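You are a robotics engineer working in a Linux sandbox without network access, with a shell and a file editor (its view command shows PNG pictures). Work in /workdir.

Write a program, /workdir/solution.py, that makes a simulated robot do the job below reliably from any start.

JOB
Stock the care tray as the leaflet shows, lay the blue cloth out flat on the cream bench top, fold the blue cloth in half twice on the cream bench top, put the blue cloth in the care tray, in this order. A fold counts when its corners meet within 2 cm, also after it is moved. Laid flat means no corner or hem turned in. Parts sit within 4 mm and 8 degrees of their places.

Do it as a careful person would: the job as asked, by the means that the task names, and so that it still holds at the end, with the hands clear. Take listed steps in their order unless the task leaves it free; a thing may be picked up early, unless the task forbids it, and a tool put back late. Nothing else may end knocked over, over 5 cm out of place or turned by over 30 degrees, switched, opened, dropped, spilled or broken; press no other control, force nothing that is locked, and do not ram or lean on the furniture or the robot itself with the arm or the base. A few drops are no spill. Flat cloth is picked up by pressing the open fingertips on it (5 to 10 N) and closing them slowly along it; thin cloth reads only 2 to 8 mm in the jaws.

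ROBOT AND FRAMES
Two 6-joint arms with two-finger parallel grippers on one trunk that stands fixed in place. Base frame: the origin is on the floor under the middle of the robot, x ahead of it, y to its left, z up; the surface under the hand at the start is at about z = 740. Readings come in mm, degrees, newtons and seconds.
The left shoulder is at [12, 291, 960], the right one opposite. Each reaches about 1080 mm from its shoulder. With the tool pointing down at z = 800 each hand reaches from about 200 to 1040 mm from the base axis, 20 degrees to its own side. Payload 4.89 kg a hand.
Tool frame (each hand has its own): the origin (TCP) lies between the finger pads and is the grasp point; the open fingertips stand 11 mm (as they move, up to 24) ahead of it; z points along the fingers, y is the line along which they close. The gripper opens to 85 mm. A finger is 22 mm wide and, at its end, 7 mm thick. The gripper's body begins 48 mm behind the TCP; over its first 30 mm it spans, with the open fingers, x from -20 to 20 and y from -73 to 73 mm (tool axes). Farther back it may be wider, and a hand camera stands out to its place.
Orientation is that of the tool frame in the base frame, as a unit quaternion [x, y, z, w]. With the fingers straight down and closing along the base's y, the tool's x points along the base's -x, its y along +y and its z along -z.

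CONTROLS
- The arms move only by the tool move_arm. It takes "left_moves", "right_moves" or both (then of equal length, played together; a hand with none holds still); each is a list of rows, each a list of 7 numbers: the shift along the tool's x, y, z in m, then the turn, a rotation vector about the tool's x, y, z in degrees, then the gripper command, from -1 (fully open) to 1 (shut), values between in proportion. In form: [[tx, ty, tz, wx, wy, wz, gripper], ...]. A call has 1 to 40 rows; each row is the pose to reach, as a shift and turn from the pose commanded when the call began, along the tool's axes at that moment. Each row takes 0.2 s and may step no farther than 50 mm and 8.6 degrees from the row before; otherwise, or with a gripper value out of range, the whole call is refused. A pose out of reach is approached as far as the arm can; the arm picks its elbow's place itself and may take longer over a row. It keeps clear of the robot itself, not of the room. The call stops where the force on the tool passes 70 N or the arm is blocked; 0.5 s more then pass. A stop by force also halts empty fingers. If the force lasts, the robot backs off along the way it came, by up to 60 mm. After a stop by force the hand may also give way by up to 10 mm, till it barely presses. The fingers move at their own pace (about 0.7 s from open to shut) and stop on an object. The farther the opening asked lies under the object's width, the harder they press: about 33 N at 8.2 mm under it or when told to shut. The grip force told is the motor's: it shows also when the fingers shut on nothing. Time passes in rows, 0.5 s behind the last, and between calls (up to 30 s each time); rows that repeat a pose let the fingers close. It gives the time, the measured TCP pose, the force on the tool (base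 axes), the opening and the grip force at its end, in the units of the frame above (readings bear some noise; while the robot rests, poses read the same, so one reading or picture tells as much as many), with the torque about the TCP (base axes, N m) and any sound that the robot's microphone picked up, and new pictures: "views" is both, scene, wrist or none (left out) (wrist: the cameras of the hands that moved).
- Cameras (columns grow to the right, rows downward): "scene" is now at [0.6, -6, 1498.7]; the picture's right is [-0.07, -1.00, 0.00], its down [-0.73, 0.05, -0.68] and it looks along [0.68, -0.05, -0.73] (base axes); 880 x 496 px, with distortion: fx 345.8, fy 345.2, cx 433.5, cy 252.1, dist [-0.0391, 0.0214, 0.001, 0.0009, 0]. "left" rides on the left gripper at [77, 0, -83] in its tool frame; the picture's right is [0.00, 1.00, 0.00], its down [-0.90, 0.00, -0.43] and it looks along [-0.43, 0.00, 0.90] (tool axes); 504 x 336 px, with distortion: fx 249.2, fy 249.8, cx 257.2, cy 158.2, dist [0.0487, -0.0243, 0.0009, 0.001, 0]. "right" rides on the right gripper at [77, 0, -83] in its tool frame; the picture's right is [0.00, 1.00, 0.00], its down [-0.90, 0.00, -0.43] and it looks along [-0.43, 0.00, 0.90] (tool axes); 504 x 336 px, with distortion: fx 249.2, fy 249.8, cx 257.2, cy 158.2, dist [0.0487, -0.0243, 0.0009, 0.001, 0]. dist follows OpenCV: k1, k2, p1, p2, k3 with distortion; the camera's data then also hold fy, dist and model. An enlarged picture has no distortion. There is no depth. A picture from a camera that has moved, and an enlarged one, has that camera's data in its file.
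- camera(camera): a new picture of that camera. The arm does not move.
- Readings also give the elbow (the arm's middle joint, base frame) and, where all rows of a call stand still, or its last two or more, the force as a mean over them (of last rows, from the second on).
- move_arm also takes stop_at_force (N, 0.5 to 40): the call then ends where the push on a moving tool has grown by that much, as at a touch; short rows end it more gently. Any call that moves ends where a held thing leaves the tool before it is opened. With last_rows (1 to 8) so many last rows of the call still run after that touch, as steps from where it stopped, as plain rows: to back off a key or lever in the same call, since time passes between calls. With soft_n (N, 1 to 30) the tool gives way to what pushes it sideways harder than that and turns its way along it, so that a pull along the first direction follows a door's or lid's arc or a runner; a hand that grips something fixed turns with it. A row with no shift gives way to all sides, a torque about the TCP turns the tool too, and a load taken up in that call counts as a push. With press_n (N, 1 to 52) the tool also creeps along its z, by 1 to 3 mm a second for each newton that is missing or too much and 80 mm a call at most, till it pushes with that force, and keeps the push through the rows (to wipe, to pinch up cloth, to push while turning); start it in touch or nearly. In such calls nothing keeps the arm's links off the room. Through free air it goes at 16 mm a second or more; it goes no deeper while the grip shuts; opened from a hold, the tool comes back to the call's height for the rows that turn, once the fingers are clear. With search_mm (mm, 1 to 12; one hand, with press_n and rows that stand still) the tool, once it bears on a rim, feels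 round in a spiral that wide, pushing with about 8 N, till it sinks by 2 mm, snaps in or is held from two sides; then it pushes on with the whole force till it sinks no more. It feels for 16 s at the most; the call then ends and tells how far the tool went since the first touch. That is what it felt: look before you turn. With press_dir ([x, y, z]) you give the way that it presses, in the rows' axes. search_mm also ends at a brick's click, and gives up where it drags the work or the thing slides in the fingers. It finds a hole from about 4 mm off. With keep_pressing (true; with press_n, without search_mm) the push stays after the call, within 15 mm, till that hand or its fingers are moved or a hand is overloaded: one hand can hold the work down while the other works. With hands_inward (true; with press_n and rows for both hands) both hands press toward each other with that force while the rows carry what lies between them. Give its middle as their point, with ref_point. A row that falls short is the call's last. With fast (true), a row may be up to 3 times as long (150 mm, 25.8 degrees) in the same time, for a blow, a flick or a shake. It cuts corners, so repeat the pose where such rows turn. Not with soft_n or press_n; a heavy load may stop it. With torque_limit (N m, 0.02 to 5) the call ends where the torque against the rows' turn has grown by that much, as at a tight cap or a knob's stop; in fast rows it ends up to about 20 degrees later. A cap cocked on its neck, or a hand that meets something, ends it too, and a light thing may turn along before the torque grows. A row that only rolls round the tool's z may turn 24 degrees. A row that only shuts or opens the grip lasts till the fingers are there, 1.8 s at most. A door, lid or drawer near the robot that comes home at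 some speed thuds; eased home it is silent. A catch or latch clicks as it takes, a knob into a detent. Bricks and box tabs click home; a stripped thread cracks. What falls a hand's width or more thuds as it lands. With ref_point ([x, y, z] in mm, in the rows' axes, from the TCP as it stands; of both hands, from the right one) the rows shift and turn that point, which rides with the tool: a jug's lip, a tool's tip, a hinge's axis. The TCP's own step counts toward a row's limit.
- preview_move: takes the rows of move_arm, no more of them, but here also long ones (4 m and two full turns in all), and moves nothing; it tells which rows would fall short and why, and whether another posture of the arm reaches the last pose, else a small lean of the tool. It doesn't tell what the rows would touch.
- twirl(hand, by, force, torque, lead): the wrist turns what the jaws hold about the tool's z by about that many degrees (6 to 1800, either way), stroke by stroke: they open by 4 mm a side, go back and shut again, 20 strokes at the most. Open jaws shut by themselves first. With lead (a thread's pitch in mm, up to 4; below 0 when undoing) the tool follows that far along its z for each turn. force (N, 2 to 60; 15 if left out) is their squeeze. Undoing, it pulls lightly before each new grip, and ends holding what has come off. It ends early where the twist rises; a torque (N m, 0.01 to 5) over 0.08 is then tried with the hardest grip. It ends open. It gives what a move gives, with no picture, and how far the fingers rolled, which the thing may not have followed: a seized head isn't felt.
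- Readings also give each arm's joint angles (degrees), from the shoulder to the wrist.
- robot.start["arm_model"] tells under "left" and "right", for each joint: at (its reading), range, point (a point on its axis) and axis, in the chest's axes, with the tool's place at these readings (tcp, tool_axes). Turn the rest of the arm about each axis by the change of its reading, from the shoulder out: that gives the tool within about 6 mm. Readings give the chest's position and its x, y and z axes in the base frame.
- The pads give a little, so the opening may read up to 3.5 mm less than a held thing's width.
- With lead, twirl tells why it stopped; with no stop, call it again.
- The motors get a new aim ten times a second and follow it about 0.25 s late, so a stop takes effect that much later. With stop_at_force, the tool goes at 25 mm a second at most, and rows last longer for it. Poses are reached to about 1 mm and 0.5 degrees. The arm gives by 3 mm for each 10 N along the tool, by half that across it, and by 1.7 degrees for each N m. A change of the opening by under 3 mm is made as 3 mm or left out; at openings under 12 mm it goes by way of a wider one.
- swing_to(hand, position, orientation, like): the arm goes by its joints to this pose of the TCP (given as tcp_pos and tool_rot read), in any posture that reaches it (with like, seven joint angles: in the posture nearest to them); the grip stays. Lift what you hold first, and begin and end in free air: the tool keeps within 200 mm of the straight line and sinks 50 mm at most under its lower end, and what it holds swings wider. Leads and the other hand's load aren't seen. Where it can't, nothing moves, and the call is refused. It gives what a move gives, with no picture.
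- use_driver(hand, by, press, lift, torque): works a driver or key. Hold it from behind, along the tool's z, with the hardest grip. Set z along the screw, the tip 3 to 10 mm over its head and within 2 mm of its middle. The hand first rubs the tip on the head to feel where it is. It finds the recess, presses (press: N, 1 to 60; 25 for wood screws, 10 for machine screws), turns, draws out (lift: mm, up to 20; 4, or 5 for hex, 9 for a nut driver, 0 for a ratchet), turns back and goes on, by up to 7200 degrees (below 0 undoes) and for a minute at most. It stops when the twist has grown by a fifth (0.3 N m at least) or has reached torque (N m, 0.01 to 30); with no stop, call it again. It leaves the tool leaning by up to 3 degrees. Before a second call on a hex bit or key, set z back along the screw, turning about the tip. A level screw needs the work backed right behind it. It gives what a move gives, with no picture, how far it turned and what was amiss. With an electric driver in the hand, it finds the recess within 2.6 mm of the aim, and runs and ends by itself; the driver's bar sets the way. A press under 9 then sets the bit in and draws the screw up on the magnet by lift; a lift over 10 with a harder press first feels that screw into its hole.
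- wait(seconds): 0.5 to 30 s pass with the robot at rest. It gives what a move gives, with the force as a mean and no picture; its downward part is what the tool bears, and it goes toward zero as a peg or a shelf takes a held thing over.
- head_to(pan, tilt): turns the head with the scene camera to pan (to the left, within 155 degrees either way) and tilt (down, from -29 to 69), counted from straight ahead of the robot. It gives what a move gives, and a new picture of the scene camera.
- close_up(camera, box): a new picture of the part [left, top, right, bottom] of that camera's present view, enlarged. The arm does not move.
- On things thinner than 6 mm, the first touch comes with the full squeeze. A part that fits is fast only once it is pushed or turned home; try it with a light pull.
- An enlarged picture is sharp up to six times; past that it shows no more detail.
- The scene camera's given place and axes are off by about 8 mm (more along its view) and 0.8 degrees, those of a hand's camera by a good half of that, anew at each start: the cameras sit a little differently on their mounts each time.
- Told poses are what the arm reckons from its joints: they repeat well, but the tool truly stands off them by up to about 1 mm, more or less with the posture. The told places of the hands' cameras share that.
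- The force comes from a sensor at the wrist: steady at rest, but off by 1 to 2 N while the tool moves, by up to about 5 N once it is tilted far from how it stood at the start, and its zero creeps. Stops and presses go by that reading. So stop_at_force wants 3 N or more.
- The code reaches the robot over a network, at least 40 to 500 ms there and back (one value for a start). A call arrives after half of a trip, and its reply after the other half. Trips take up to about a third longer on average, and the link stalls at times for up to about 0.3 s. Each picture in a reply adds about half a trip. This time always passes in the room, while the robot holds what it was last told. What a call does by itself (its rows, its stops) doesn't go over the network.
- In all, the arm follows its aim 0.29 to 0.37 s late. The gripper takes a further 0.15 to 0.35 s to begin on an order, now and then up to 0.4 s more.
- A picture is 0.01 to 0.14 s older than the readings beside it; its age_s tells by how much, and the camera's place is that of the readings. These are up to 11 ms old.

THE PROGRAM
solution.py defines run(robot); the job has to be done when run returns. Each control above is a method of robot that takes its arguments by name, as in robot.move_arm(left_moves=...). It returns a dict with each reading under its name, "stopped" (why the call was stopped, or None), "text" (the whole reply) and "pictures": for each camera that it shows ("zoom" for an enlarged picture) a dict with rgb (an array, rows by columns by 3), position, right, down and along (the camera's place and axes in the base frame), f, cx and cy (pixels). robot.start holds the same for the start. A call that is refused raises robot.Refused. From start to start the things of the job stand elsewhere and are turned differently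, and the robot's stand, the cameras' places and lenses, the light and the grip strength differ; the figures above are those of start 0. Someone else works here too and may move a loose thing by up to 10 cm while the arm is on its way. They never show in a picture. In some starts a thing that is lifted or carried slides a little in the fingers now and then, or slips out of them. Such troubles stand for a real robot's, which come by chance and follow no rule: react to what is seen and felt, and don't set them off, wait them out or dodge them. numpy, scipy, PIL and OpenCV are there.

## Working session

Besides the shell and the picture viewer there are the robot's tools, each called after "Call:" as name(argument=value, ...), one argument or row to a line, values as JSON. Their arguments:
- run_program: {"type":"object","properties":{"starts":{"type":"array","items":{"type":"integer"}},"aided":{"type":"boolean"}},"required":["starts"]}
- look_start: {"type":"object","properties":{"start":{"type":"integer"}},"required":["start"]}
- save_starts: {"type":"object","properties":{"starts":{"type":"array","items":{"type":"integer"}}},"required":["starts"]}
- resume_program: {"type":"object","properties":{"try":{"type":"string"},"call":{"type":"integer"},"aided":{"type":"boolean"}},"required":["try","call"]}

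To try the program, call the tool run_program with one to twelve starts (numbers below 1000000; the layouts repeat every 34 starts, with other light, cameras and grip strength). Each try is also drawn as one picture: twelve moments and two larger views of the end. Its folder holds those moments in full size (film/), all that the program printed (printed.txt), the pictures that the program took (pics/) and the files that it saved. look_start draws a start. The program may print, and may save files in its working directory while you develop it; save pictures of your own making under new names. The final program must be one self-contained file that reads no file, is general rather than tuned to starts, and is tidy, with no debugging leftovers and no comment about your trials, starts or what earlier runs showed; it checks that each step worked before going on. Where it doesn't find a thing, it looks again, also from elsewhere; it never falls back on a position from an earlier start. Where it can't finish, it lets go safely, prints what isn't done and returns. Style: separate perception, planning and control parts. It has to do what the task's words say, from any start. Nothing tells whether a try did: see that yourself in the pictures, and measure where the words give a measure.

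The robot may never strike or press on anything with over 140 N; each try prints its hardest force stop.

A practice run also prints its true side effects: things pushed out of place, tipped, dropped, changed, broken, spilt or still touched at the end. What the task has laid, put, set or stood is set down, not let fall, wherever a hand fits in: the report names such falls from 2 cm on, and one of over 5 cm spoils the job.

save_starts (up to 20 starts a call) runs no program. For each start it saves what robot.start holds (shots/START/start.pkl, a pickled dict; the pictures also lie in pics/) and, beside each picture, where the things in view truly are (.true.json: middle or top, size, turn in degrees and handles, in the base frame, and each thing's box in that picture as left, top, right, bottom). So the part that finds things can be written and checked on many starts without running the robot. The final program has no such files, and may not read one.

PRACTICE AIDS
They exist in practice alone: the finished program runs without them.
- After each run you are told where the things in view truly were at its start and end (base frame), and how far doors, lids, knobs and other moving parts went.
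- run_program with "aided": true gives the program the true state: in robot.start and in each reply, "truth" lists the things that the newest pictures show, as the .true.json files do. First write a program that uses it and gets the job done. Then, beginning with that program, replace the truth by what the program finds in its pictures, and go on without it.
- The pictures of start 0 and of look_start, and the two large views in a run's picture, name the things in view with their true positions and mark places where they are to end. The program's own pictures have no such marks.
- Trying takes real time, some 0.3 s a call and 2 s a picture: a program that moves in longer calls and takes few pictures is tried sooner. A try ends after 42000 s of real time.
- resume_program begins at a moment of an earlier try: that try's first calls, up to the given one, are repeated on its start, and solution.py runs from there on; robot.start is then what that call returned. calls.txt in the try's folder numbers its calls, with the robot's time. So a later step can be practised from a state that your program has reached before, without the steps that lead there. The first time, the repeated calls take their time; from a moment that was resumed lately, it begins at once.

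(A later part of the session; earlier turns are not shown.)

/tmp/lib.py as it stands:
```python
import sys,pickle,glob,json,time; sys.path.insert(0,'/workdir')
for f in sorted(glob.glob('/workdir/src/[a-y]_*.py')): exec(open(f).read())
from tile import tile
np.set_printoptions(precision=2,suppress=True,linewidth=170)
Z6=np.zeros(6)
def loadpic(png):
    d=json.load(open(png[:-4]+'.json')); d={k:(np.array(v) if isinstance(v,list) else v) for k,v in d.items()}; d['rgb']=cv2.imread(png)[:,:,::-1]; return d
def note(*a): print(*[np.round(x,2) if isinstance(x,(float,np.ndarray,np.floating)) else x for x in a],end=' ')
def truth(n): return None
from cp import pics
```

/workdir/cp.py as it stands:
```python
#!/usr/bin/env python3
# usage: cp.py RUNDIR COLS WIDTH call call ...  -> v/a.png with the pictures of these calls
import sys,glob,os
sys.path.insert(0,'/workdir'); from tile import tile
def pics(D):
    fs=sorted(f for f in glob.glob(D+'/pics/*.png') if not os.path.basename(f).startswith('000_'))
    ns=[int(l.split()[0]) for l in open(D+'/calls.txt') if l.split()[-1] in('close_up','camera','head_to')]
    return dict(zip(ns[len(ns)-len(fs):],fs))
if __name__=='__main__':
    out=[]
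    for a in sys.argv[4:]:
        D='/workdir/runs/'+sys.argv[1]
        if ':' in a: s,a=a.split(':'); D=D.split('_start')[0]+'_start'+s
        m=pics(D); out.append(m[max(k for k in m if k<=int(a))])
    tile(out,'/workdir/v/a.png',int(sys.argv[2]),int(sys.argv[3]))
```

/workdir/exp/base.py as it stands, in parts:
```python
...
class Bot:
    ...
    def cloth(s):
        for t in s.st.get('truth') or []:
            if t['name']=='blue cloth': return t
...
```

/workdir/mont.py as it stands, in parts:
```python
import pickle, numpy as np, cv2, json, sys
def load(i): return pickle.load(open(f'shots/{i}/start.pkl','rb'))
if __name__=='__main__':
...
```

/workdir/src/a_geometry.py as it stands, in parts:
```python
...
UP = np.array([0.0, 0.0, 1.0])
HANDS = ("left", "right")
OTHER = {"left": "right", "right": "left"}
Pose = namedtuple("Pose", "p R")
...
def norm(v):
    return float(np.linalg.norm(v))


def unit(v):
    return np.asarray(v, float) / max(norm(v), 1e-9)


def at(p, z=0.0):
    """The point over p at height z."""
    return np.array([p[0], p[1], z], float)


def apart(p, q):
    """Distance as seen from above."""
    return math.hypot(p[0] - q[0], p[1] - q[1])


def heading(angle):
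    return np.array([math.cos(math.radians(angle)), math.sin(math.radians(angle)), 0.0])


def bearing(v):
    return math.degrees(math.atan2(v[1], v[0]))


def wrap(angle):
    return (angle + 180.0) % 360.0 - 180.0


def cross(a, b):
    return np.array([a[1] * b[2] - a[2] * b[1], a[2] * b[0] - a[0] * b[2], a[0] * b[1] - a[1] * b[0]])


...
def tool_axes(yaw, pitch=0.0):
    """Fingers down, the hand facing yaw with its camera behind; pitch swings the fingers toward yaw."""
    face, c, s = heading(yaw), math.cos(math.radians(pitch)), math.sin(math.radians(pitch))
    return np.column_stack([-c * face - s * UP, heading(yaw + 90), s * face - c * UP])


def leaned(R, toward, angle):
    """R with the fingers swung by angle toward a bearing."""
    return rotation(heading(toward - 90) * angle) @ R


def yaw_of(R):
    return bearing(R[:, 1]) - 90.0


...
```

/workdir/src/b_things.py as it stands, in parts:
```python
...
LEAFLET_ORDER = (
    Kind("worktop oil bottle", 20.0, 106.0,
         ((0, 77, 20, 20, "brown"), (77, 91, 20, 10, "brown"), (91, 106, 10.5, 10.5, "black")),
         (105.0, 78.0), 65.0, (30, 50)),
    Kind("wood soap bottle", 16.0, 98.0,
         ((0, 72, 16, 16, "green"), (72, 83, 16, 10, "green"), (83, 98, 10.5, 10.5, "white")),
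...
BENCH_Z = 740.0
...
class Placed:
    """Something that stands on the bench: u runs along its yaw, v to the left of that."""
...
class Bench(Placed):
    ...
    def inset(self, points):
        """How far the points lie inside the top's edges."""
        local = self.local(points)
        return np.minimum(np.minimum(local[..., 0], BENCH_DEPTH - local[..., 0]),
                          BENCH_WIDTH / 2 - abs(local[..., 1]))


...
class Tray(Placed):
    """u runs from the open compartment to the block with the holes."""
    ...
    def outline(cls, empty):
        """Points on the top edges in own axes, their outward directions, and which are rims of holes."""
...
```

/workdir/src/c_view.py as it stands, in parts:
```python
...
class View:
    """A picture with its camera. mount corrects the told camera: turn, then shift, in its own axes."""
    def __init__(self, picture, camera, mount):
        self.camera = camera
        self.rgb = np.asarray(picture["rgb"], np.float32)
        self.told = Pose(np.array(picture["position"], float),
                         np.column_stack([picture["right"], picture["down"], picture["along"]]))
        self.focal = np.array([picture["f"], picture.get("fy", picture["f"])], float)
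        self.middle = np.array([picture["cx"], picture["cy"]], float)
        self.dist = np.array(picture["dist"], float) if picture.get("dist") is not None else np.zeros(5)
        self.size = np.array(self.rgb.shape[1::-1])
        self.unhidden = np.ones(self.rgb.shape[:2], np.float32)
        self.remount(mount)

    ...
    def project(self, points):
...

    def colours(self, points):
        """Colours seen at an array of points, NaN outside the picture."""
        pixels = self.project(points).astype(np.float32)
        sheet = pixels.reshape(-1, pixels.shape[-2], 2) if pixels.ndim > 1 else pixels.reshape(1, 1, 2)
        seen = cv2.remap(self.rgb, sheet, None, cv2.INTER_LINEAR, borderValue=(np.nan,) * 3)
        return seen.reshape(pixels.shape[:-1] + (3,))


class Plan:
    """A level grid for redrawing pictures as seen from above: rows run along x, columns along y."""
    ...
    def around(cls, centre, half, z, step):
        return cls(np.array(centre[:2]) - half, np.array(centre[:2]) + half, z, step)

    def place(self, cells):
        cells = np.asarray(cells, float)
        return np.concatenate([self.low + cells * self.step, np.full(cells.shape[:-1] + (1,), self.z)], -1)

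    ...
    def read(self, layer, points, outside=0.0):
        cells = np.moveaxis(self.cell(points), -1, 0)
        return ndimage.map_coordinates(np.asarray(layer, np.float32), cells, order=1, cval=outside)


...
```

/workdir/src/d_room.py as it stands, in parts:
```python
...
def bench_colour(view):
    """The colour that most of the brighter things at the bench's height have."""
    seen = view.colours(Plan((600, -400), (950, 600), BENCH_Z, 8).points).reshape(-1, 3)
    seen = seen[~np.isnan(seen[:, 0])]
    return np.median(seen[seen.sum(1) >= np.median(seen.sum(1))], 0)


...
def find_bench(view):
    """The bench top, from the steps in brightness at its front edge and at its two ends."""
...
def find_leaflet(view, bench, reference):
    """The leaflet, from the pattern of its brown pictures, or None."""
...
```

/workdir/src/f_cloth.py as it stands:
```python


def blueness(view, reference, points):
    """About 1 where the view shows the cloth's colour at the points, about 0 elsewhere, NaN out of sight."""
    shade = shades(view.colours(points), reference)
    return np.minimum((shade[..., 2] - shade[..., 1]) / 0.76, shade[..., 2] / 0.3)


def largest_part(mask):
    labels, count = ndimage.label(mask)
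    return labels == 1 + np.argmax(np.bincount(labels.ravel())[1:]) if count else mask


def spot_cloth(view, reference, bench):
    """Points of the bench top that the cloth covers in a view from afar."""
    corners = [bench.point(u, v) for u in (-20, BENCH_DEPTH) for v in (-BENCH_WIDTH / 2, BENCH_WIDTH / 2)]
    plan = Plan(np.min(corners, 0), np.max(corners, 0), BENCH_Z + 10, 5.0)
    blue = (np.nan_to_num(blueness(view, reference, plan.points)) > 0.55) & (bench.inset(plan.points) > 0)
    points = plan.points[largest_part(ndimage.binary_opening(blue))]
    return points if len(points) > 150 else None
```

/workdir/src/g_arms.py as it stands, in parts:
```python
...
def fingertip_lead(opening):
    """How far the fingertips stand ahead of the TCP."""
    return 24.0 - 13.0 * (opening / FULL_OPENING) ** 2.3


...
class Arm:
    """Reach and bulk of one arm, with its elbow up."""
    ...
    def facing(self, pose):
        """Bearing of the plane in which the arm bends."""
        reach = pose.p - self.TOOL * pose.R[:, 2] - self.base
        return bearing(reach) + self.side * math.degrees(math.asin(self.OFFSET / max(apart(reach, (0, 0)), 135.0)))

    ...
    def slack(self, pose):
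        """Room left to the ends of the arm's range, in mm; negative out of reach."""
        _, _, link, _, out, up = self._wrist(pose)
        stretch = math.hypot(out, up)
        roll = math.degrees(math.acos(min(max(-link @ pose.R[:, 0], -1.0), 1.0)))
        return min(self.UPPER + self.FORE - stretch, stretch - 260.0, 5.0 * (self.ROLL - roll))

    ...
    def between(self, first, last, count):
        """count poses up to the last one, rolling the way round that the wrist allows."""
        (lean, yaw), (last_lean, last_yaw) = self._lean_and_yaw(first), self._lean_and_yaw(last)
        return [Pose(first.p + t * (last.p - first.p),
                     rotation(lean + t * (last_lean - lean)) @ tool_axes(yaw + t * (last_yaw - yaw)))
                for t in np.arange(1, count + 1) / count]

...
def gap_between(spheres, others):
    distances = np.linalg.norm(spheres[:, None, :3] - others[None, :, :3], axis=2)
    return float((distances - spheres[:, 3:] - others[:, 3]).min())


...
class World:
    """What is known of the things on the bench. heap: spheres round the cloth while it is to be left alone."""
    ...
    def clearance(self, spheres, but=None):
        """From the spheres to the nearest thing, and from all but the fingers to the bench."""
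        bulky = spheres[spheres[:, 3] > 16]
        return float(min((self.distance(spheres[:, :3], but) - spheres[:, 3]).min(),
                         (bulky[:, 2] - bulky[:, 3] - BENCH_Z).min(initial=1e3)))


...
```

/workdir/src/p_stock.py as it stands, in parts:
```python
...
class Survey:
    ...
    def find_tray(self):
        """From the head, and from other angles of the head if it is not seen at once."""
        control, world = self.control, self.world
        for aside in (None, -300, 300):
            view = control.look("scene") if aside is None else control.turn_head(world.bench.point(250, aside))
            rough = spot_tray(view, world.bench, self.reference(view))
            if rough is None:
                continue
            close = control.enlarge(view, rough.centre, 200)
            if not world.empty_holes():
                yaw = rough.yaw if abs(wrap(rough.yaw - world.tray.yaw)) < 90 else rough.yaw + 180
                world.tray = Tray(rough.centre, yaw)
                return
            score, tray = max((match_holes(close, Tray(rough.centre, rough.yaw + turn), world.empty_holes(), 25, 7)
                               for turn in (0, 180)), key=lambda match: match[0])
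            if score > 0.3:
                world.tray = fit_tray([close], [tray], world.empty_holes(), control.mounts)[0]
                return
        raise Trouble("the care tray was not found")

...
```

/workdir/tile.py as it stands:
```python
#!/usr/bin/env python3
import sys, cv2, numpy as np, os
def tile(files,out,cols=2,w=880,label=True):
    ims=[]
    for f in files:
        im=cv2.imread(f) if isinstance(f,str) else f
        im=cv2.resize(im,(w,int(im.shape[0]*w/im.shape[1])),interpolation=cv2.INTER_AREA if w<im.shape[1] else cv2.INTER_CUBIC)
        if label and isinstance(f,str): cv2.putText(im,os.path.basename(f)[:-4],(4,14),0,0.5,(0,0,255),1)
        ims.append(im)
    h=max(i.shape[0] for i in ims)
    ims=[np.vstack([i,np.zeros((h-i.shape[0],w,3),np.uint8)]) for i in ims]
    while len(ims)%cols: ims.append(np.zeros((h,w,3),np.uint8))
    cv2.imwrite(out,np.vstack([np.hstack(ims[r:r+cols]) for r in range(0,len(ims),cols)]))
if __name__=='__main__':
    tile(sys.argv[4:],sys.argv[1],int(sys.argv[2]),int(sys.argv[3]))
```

View /workdir/v/a.png

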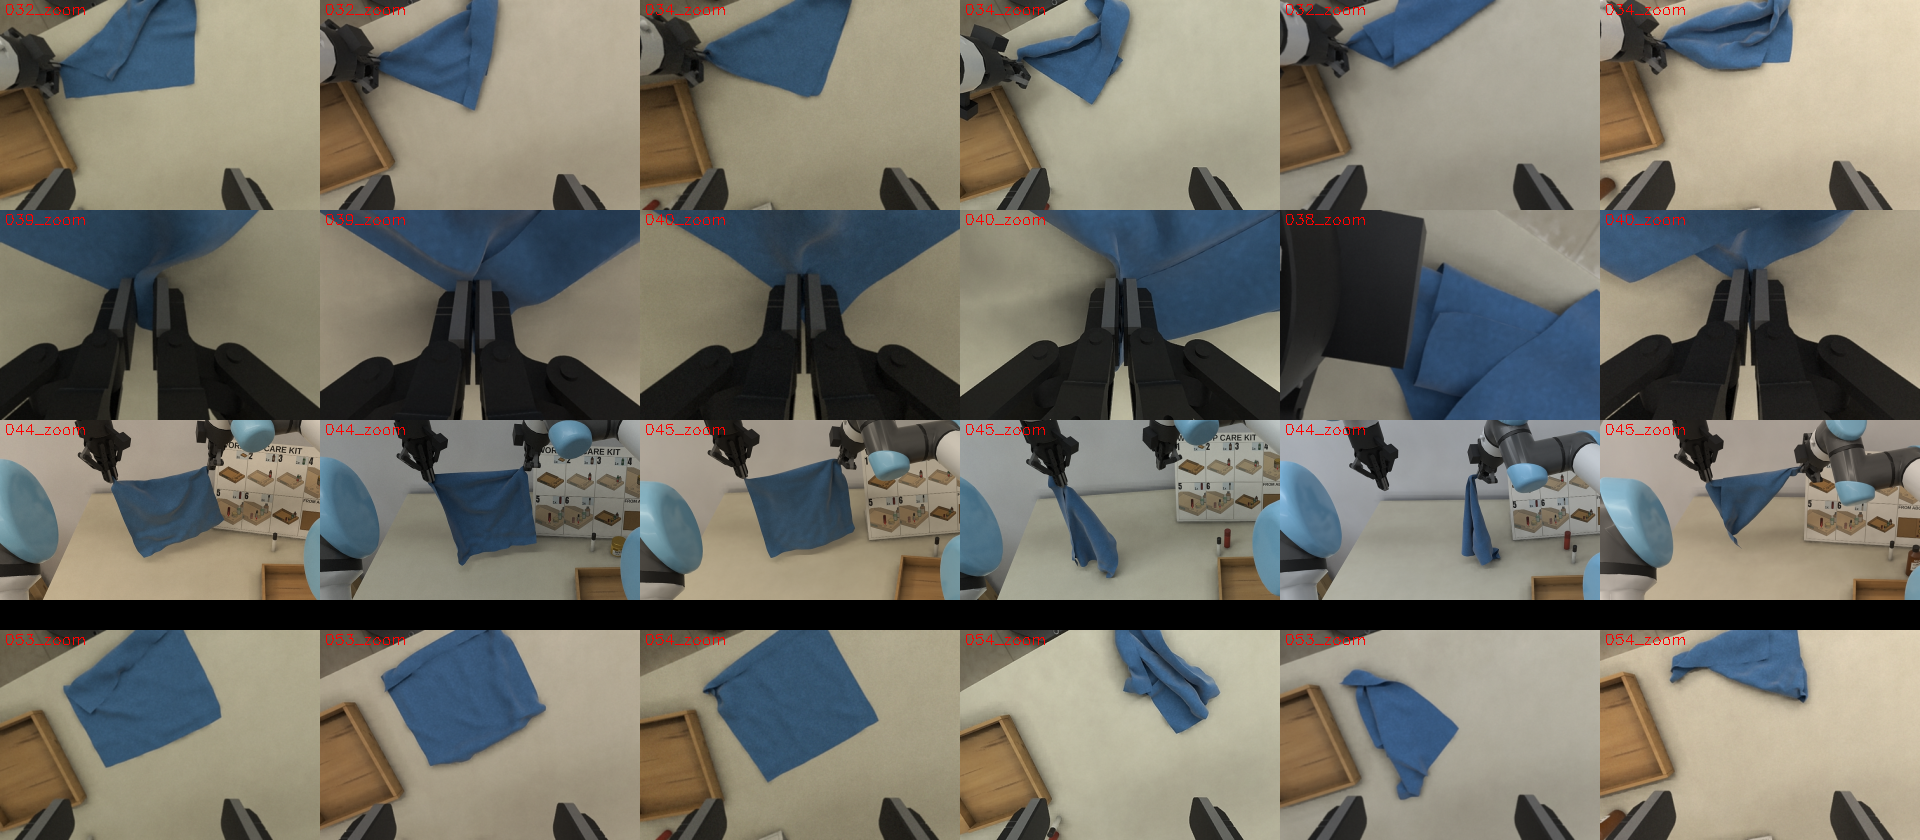

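```bash
cd /workdir; cat >> src/b_things.py <<'E'


CLOTH_SIDE = 290.0
E
cat >> src/f_cloth.py <<'E'


# A place to pinch, with the bearing from there into the cloth.
Pinch = namedtuple("Pinch", "point inward")
# A point of the outline: its index there, its angle, and how much it is like a corner that lies flat (0 to 1).
Tip = namedtuple("Tip", "point inward index angle squareness")


class Outline:
    """The cloth as seen from above: points 1 mm apart, running anticlockwise."""

    def __init__(self, plan, blue):
        mask = ndimage.binary_fill_holes(largest_part(ndimage.binary_opening(np.nan_to_num(blue) > 0.5)))
        self.area = float(mask.sum()) * plan.step ** 2
        self.whole = self.area > 4000 and not (ndimage.binary_dilation(mask, iterations=5) & np.isnan(blue)).any()
        if self.area > 500:
            self.centre = plan.points[mask].mean(0)
            border = max(cv2.findContours(mask.astype(np.uint8), cv2.RETR_EXTERNAL, cv2.CHAIN_APPROX_NONE)[0], key=len)
            points = plan.place(ndimage.gaussian_filter1d(border[:, 0, ::-1].astype(float), 1.0, axis=0, mode="wrap"))
            if np.cross(points - self.centre, np.roll(points, -1, 0) - self.centre)[:, 2].sum() < 0:
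                points = points[::-1]
            runs = np.cumsum(np.linalg.norm(points - np.roll(points, 1, 0), axis=1))
            self.points = np.column_stack([np.interp(np.arange(runs[-1]), runs, each, period=runs[-1]) for each in points.T])
            self.tips = self._tips()

    def run(self, first, count):
        return self.points[(first + np.arange(min(count, 0), max(count, 0))) % len(self.points)]

    def _tips(self):
        ahead, behind = (np.roll(self.points, shift, 0) - self.points for shift in (-25, 25))
        angles = np.degrees(np.arctan2(np.cross(ahead, behind)[:, 2], (ahead * behind).sum(1))) % 360
        tips = []
        for index in np.flatnonzero((angles == ndimage.minimum_filter1d(angles, 41, mode="wrap")) & (angles < 148)):
            point = self.points[index]
            legs = [self.run(index + 8 * way, 70 * way) for way in (1, -1)]
            lines = [fit_line(leg) for leg in legs]
            ways = [way * np.sign(way @ (middle - point)) for middle, way in lines]
            angle = (bearing(ways[1]) - bearing(ways[0])) % 360
            bent = max(abs(np.cross(np.vstack([leg, point]) - middle, way)[:, 2]).max()
                       for leg, (middle, way) in zip(legs, lines))
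            squareness = math.exp(-0.5 * ((angle - 90) / 12) ** 2 - 0.5 * (bent / 5) ** 2)
            tips.append(Tip(point, bearing(ahead[index]) + angles[index] / 2, int(index), float(angles[index]), squareness))
        return tips

    def bulge(self, first, last):
        """How far the outline strays from the straight line, on its way from one tip to another."""
        points = self.run(first.index, (last.index - first.index) % len(self.points))
        return float(abs(np.cross(points - first.point, unit(last.point - first.point))[:, 2]).max())

    def quadrangle(self):
        """The corners of the four lines that fit the outline, anticlockwise, and the outline's distances from them."""
        box = cv2.boxPoints(cv2.minAreaRect(self.points[:, :2].astype(np.float32)))
        corners = sorted((at(corner, self.centre[2]) for corner in box), key=lambda corner: bearing(corner - self.centre))
        for _ in range(3):
            sides = np.array([side_distance(self.points, corners[i], corners[(i + 1) % 4]) for i in range(4)])
            lines = []
            for i in range(4):
                own = self.points[sides.argmin(0) == i]
                lines.append(fit_line(own, 3.0) if len(own) > 10 else (corners[i], unit(corners[(i + 1) % 4] - corners[i])))
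            corners = [meeting(lines[i - 1], lines[i]) for i in range(4)]
        return np.array(corners), np.min([side_distance(self.points, corners[i - 1], corners[i]) for i in range(4)], 0)

    def nearest(self, point):
        return self.points[np.argmin(np.linalg.norm(self.points - point, axis=1))]


def fit_line(points, tolerance=None):
    """A point of the best line and its direction; with a tolerance, points farther off count less."""
    weights = np.ones(len(points))
    for _ in range(4 if tolerance else 1):
        middle = weights @ points / weights.sum()
        way = np.linalg.svd((points - middle) * np.sqrt(weights)[:, None], full_matrices=False)[2][0]
        weights = 1 / (1 + (np.cross(points - middle, way)[:, 2] / (tolerance or 1)) ** 2) ** 2
    return middle, way


def meeting(first, second):
    return first[0] + first[1] * cross(second[0] - first[0], second[1])[2] / (cross(first[1], second[1])[2] or 1e-6)


def side_distance(points, first, last):
    share = np.clip((points - first) @ (last - first) / max(norm(last - first) ** 2, 1e-6), 0, 1)
    return np.linalg.norm(points - first - share[:, None] * (last - first), axis=1)


def see_cloth(views, references, near, bench, z=BENCH_Z + 2):
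    """The cloth's outline from views that may each show a part of it; the first view that shows a place counts."""
    plan = Plan.around(near, 380, z, 1.0)
    blue = np.full(plan.points.shape[:2], np.nan)
    for view, reference in zip(views, references):
        seen = blueness(view, reference, plan.points)
        seen[~(view.shows(plan.points))] = np.nan
        blue = np.where(np.isnan(blue), seen, blue)
    blue[bench.inset(plan.points) < -40] = 0
    return Outline(plan, blue)
E
python3 - <<'E'
s=open('/workdir/src/c_view.py').read()
s=s.replace('''        self.unhidden = np.ones(self.rgb.shape[:2], np.float32)
''','''        self.unhidden = np.ones(self.rgb.shape[:2], np.float32)
''')
s=s.replace('''    def colours(self, points):
        """Colours seen at an array of points, NaN outside the picture."""
        pixels = self.project(points).astype(np.float32)
        sheet = pixels.reshape(-1, pixels.shape[-2], 2) if pixels.ndim > 1 else pixels.reshape(1, 1, 2)
        seen = cv2.remap(self.rgb, sheet, None, cv2.INTER_LINEAR, borderValue=(np.nan,) * 3)
        return seen.reshape(pixels.shape[:-1] + (3,))
''','''    def _read(self, layer, points, outside):
        pixels = self.project(points).astype(np.float32)
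        sheet = pixels.reshape(-1, pixels.shape[-2], 2) if pixels.ndim > 1 else pixels.reshape(1, 1, 2)
        seen = cv2.remap(layer, sheet, None, cv2.INTER_LINEAR, borderValue=(outside,) * 3)
        return seen.reshape(pixels.shape[:-1] + layer.shape[2:])

    def colours(self, points):
        """Colours seen at an array of points, NaN outside the picture."""
        return self._read(self.rgb, points, np.nan)

    def shows(self, points):
        return self._read(self.unhidden, points, 0.0) > 0.5
''')
open('/workdir/src/c_view.py','w').write(s)
E
cat > src/i_cloth_plans.py <<'E'


PINCH_OPENING = 44.0
HALF = CLOTH_SIDE / 2
# Ways down for hanging cloth: how far before the end, and how high, the fingertips are.
TRAIL = ((440, 395), (390, 350), (35, 22))
SPREAD = ((345, 275), (275, 215), (30, 21))


def fingertips_at(point, axes, opening=0.0):
    """The pose whose fingertips are over the point, with their lowest edge at its height."""
    lead, lean = fingertip_lead(opening), axes[2, 0]
    middle = (lead - 4) * axes[:, 2] - 4 * np.clip(lean * 10, -1, 1) * axes[:, 0]
    return Pose(at(point - middle, point[2] - lead * axes[2, 2] + 11 * abs(lean)), axes)


def pinch_pose(arm, world, point, yaw, opening=PINCH_OPENING):
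    """Both fingertips level at the point, the hand leaning no more than it has to. None if it cannot."""
    for pitch in (0, 8, -8, 16, -16, 24, -24, 32, -32):
        pose = fingertips_at(point, tool_axes(yaw, pitch), opening)
        if (min(arm.slack(pose), arm.slack(Pose(pose.p + UP * 70, pose.R))) > 8
                and world.clearance(arm.spheres(pose, opening)) > 4):
            return pose
    return None


def air_pose(arm, point, axes):
    """The fingertips at the point, with these axes or leaning farther outward."""
    for lean in range(0, 45, 4):
        pose = fingertips_at(point, leaned(axes, bearing(point - arm.base), lean))
        if arm.slack(pose) > 8:
            return pose
    return None


def lean_of(pose):
    return math.degrees(math.acos(min(1.0, -pose.R[2, 2])))


def clear_way(arms, world, stations):
    """Whether the hands can go through their stations in step."""
    if any(pose is None for poses in stations.values() for pose in poses):
        return False
    for legs in zip(*(zip(poses, poses[1:]) for poses in stations.values())):
        paths = [[first] + arms[hand].between(first, last, 5) for hand, (first, last) in zip(stations, legs)]
        for poses in zip(*paths):
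            spheres = [arms[hand].spheres(pose, 20.0) for hand, pose in zip(stations, poses)]
            if (min(arms[hand].slack(pose) for hand, pose in zip(stations, poses)) < 1
                    or min(world.clearance(each) for each in spheres) < 3
                    or len(spheres) == 2 and gap_between(*spheres) < 8):
                return False
    return True


def laying(arms, world, holds, ends, toward, profile):
    """Stations that lift held cloth and lay it down, moving toward a bearing. None if there is no way.

    holds: the hands' present poses; ends: their last points and yaws."""
    stations, back, top = {}, heading(toward + 180), profile[0][1]
    starts = {hand: at(end.point + back * profile[0][0], BENCH_Z + top) for hand, end in ends.items()}
    shares = (0.0, 0.25, 0.5, 0.75, 1.0)
    route = [[at(holds[hand].p + share * (starts[hand] - holds[hand].p), BENCH_Z + 20) for share in shares] for hand in ends]
    crossing = world.distance(np.mean(route, 0)).min() < 10
    for hand, end in ends.items():
        arm, now, last = arms[hand], holds[hand], pinch_pose(arms[hand], world, end.point, end.inward)
        if last is None:
            return None
        if crossing:
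            rise = [air_pose(arm, at(now.p, BENCH_Z + top + 110), now.R),
                    air_pose(arm, (at(now.p, BENCH_Z + top) + 2 * starts[hand]) / 3 + UP * 110, last.R)]
        else:
            rise = [air_pose(arm, at((2 * now.p + starts[hand]) / 3, max(now.p[2], BENCH_Z + 0.75 * top)), now.R)]
        down = [air_pose(arm, end.point + back * before + UP * height, last.R) for before, height in profile]
        stations[hand] = [now] + rise + down + [fingertips_at(end.point + UP * 2, last.R)]
    return stations if clear_way(arms, world, stations) else None


def plan_lay(arms, world, pinches, ends, toward, profile, opening=PINCH_OPENING):
    """The best way to pinch the cloth and lay it down; each hand may face into the cloth or away from it.

    Returns its cost, the turn added to each hand's yaw and the stations, or None."""
    plans = []
    for turns in itertools.product((0, 180), repeat=len(pinches)):
        turns = dict(zip(pinches, turns))
        holds = {hand: pinch_pose(arms[hand], world, pinch.point, pinch.inward + turns[hand], opening)
                 for hand, pinch in pinches.items()}
        turned = {hand: Pinch(end.point, end.inward + turns[hand]) for hand, end in ends.items()}
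        stations = None not in holds.values() and laying(arms, world, holds, turned, toward, profile)
        if stations:
            cost = sum(lean_of(poses[0]) + lean_of(poses[-1]) + 0.02 * turns[hand]
                       + 0.03 * abs(wrap(yaw_of(poses[-1].R) - arms[hand].facing(poses[-1])))
                       + 0.03 * abs(wrap(yaw_of(poses[0].R) - arms[hand].facing(poses[0])))
                       for hand, poses in stations.items())
            plans.append((cost, turns, stations))
    return min(plans, key=lambda plan: plan[0], default=None)


def free_margin(world, points):
    """How far the points are from the bench's edges and from all things on it."""
    return np.minimum(world.bench.inset(points), world.distance(points + UP * 15))


def stretch_for(arm, points):
    """A cost that grows where the arm has to lean to get at the points."""
    distance = np.linalg.norm((points - arm.base)[..., :2], axis=-1)
    return 0.02 * distance + 0.4 * np.maximum(distance - 860, 0)


def hem_ends(site, way, span=CLOTH_SIDE - 24, shift=0.0):
    """Where the hands end when they lay the cloth on the site moving along its u (way 1) or against it (-1)."""
    return {hand: Pinch(site.point(way * (HALF - 12), side * span / 2 + shift), site.yaw + bearing((-way, -side)))
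            for hand, side in (("left", 1), ("right", -1))}


def plan_site(arms, world):
    """Where to spread the cloth: a square whose left side the left hand reaches, and its right side the right one."""
    centres = Plan.around(world.tray.centre, 560, BENCH_Z, 12.0).points.reshape(-1, 3)
    centres = centres[free_margin(world, centres) > HALF]
    border = np.array([(u, v, 0) for u in (-1, -0.5, 0, 0.5, 1) for v in (-1, -0.5, 0, 0.5, 1) if max(abs(u), abs(v)) == 1])
    run_up = np.array([(u, v, 0) for u in (-1.3, 1.3) for v in (-1, 0, 1)])
    options = []
    for yaw in world.bench.yaw + np.arange(-60, 61, 7.5):
        axes = Placed((0, 0, 0), yaw).axes * HALF
        margin = np.minimum(free_margin(world, centres[:, None] + border @ axes).min(1),
                            world.distance(centres[:, None] + run_up @ axes + UP * 15).min(1) + 15)
        cost = 1.2 * np.maximum(55 - margin, 0) + 0.05 * abs(yaw) + sum(
            stretch_for(arms[hand], centres[:, None] + np.array([(-1, side, 0), (1, side, 0)]) @ axes).max(1)
            for hand, side in (("left", 1), ("right", -1)))
        options += [(cost[i], Placed(centres[i], yaw)) for i in np.flatnonzero(margin > 12)]
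    for _, site in sorted(options, key=lambda option: option[0])[:120]:
        if all(plan_lay(arms, world, hem_ends(site, way), hem_ends(site, way), site.yaw + 90 - 90 * way, SPREAD)
               for way in (1, -1)):
            return site
    return None


def trail_lines(arms, world, site):
    """Ends and bearings for trailing the cloth so that one hand gets at its tip and the other at its sides."""
    ends = Plan.around(site.centre, 300, BENCH_Z, 20.0).points.reshape(-1, 3)
    shape = np.array([(0, 0, 0), (-270, -90, 0), (-270, 90, 0), (-400, 0, 0), (-140, -50, 0), (-140, 50, 0)])
    options = []
    for toward in site.yaw + np.r_[-150:-29:15, 30:151:15]:
        points = ends[:, None] + shape @ Placed((0, 0, 0), toward).axes
        margin = free_margin(world, points).min(1)
        hand = "right" if wrap(toward - site.yaw) < 0 else "left"
        cost = (1.2 * np.maximum(55 - margin, 0) + stretch_for(arms[hand], ends)
                + stretch_for(arms[OTHER[hand]], points[:, 1:3]).max(1) + 0.1 * abs(abs(wrap(toward - site.yaw)) - 90)
                + 0.03 * np.linalg.norm(points[:, 4:].mean(1) - site.centre, axis=1))
        best = np.argmin(np.where(margin > 10, cost, 1e6))
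        if margin[best] > 10:
            options.append((cost[best], ends[best], toward))
    return [option[1:] for option in sorted(options, key=lambda option: option[0])]


def bite(tip, depth=16.0):
    return Pinch(at(tip.point, BENCH_Z) + heading(tip.inward) * depth, tip.inward)


def plan_trail(arms, world, lines, tip):
    """Stations for one hand that takes the cloth by a tip and trails it out, or None."""
    for end, toward in lines[:6]:
        plans = [plan_lay(arms, world, {hand: bite(tip)}, {hand: Pinch(end, toward + 180)}, toward, TRAIL) for hand in HANDS]
        if any(plans):
            return min(filter(None, plans), key=lambda plan: plan[0])[2]
    return None


def plan_spread(arms, world, site, outline, tips):
    """How both hands take the cloth by two tips and lay it on the site with the same face up.

    Returns the way along the site, the turns added to the hands' yaws and the stations, or None."""
    plans = []
    for left, right in (tips, tips[::-1]):
        across = left.point - right.point
        if abs(wrap(bearing(across) - site.yaw - 90)) < 105:
            way = 1 if cross(across, outline.centre - right.point)[2] > 0 else -1
            pinches = {"left": bite(left), "right": bite(right)}
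            ends = hem_ends(site, way, min(apart(pinches["left"].point, pinches["right"].point), CLOTH_SIDE))
            plan = plan_lay(arms, world, pinches, ends, site.yaw + 90 - 90 * way, SPREAD)
            if plan:
                plans.append((plan[0], way, *plan[1:]))
    return min(plans, key=lambda plan: plan[0])[1:] if plans else None
E
cat > /tmp/s.py <<'E'
exec(open('/tmp/lib.py').read())
note=lambda *a: None
def world_of(D):
    st=pickle.load(open(D+'/start.pkl','rb')); d=json.load(open(D+'/pics/000_scene.true.json')); d=d if isinstance(d,list) else d.get('things',d)
    T={t['name']:t for t in d if 'centre' in t}
    v=View(loadpic(D+'/pics/000_scene.png'),'scene',Z6); w=World(); w.bench=find_bench(v); w.leaflet=find_leaflet(v,w.bench,bench_colour(v))
    w.tray=Tray(at(T['care tray']['centre'],740),T['care tray']['yaw']); w.stocked=list(LEAFLET_ORDER)
    return {h:Arm(h,st) for h in HANDS},w
if __name__=='__main__':
  ims=[]
  for s in range(34):
    arms,w=world_of('shots/%d'%s); t=time.time(); site=plan_site(arms,w); t=time.time()-t
    im=np.full((200,300,3),255,np.uint8); P=lambda q:np.array([[150-(p[1]-100)/4.5,200-(p[0]-380)/4.5] for p in q]).astype(np.int32)
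    cv2.polylines(im,[P([w.bench.point(u,v) for u,v in((0,-650),(0,650),(800,650),(800,-650))])],True,(0,0,0)); cv2.polylines(im,[P([w.tray.point(u,v) for u,v in((-155,-112),(-155,112),(155,112),(155,-112))])],True,(0,90,160))
    cv2.polylines(im,[P([w.leaflet.point(0,-210),w.leaflet.point(0,210)])],False,(0,160,0)); txt='%d'%s
    if site:
        C=np.array([site.point(u*145,v*145) for u,v in((-1,-1),(-1,1),(1,1),(1,-1))]); cv2.polylines(im,[P(C)],True,(255,0,0)); cv2.line(im,*map(tuple,P(C[[0,3]])),(0,0,255),2)
        L=trail_lines(arms,w,site); e,tw=L[0]; cv2.arrowedLine(im,*map(tuple,P([e-heading(tw)*400,e])),(200,0,200))
        ls=[lean_of(p) for way in(1,-1) for ps in plan_lay(arms,w,hem_ends(site,way),hem_ends(site,way),site.yaw+90-90*way,SPREAD)[2].values() for p in ps[-1:]]
        txt+=' m%.0f lean%.0f t%.1f'%(free_margin(w,C).min(),max(ls),t)
    cv2.putText(im,txt,(3,14),0,0.5,(0,0,0)); ims.append(im)
  tile(ims,'v/a.png',7,270)
E
time python3 /tmp/s.py
```

```text
real	0m53.830s
user	0m59.428s
sys	0m2.435s
```

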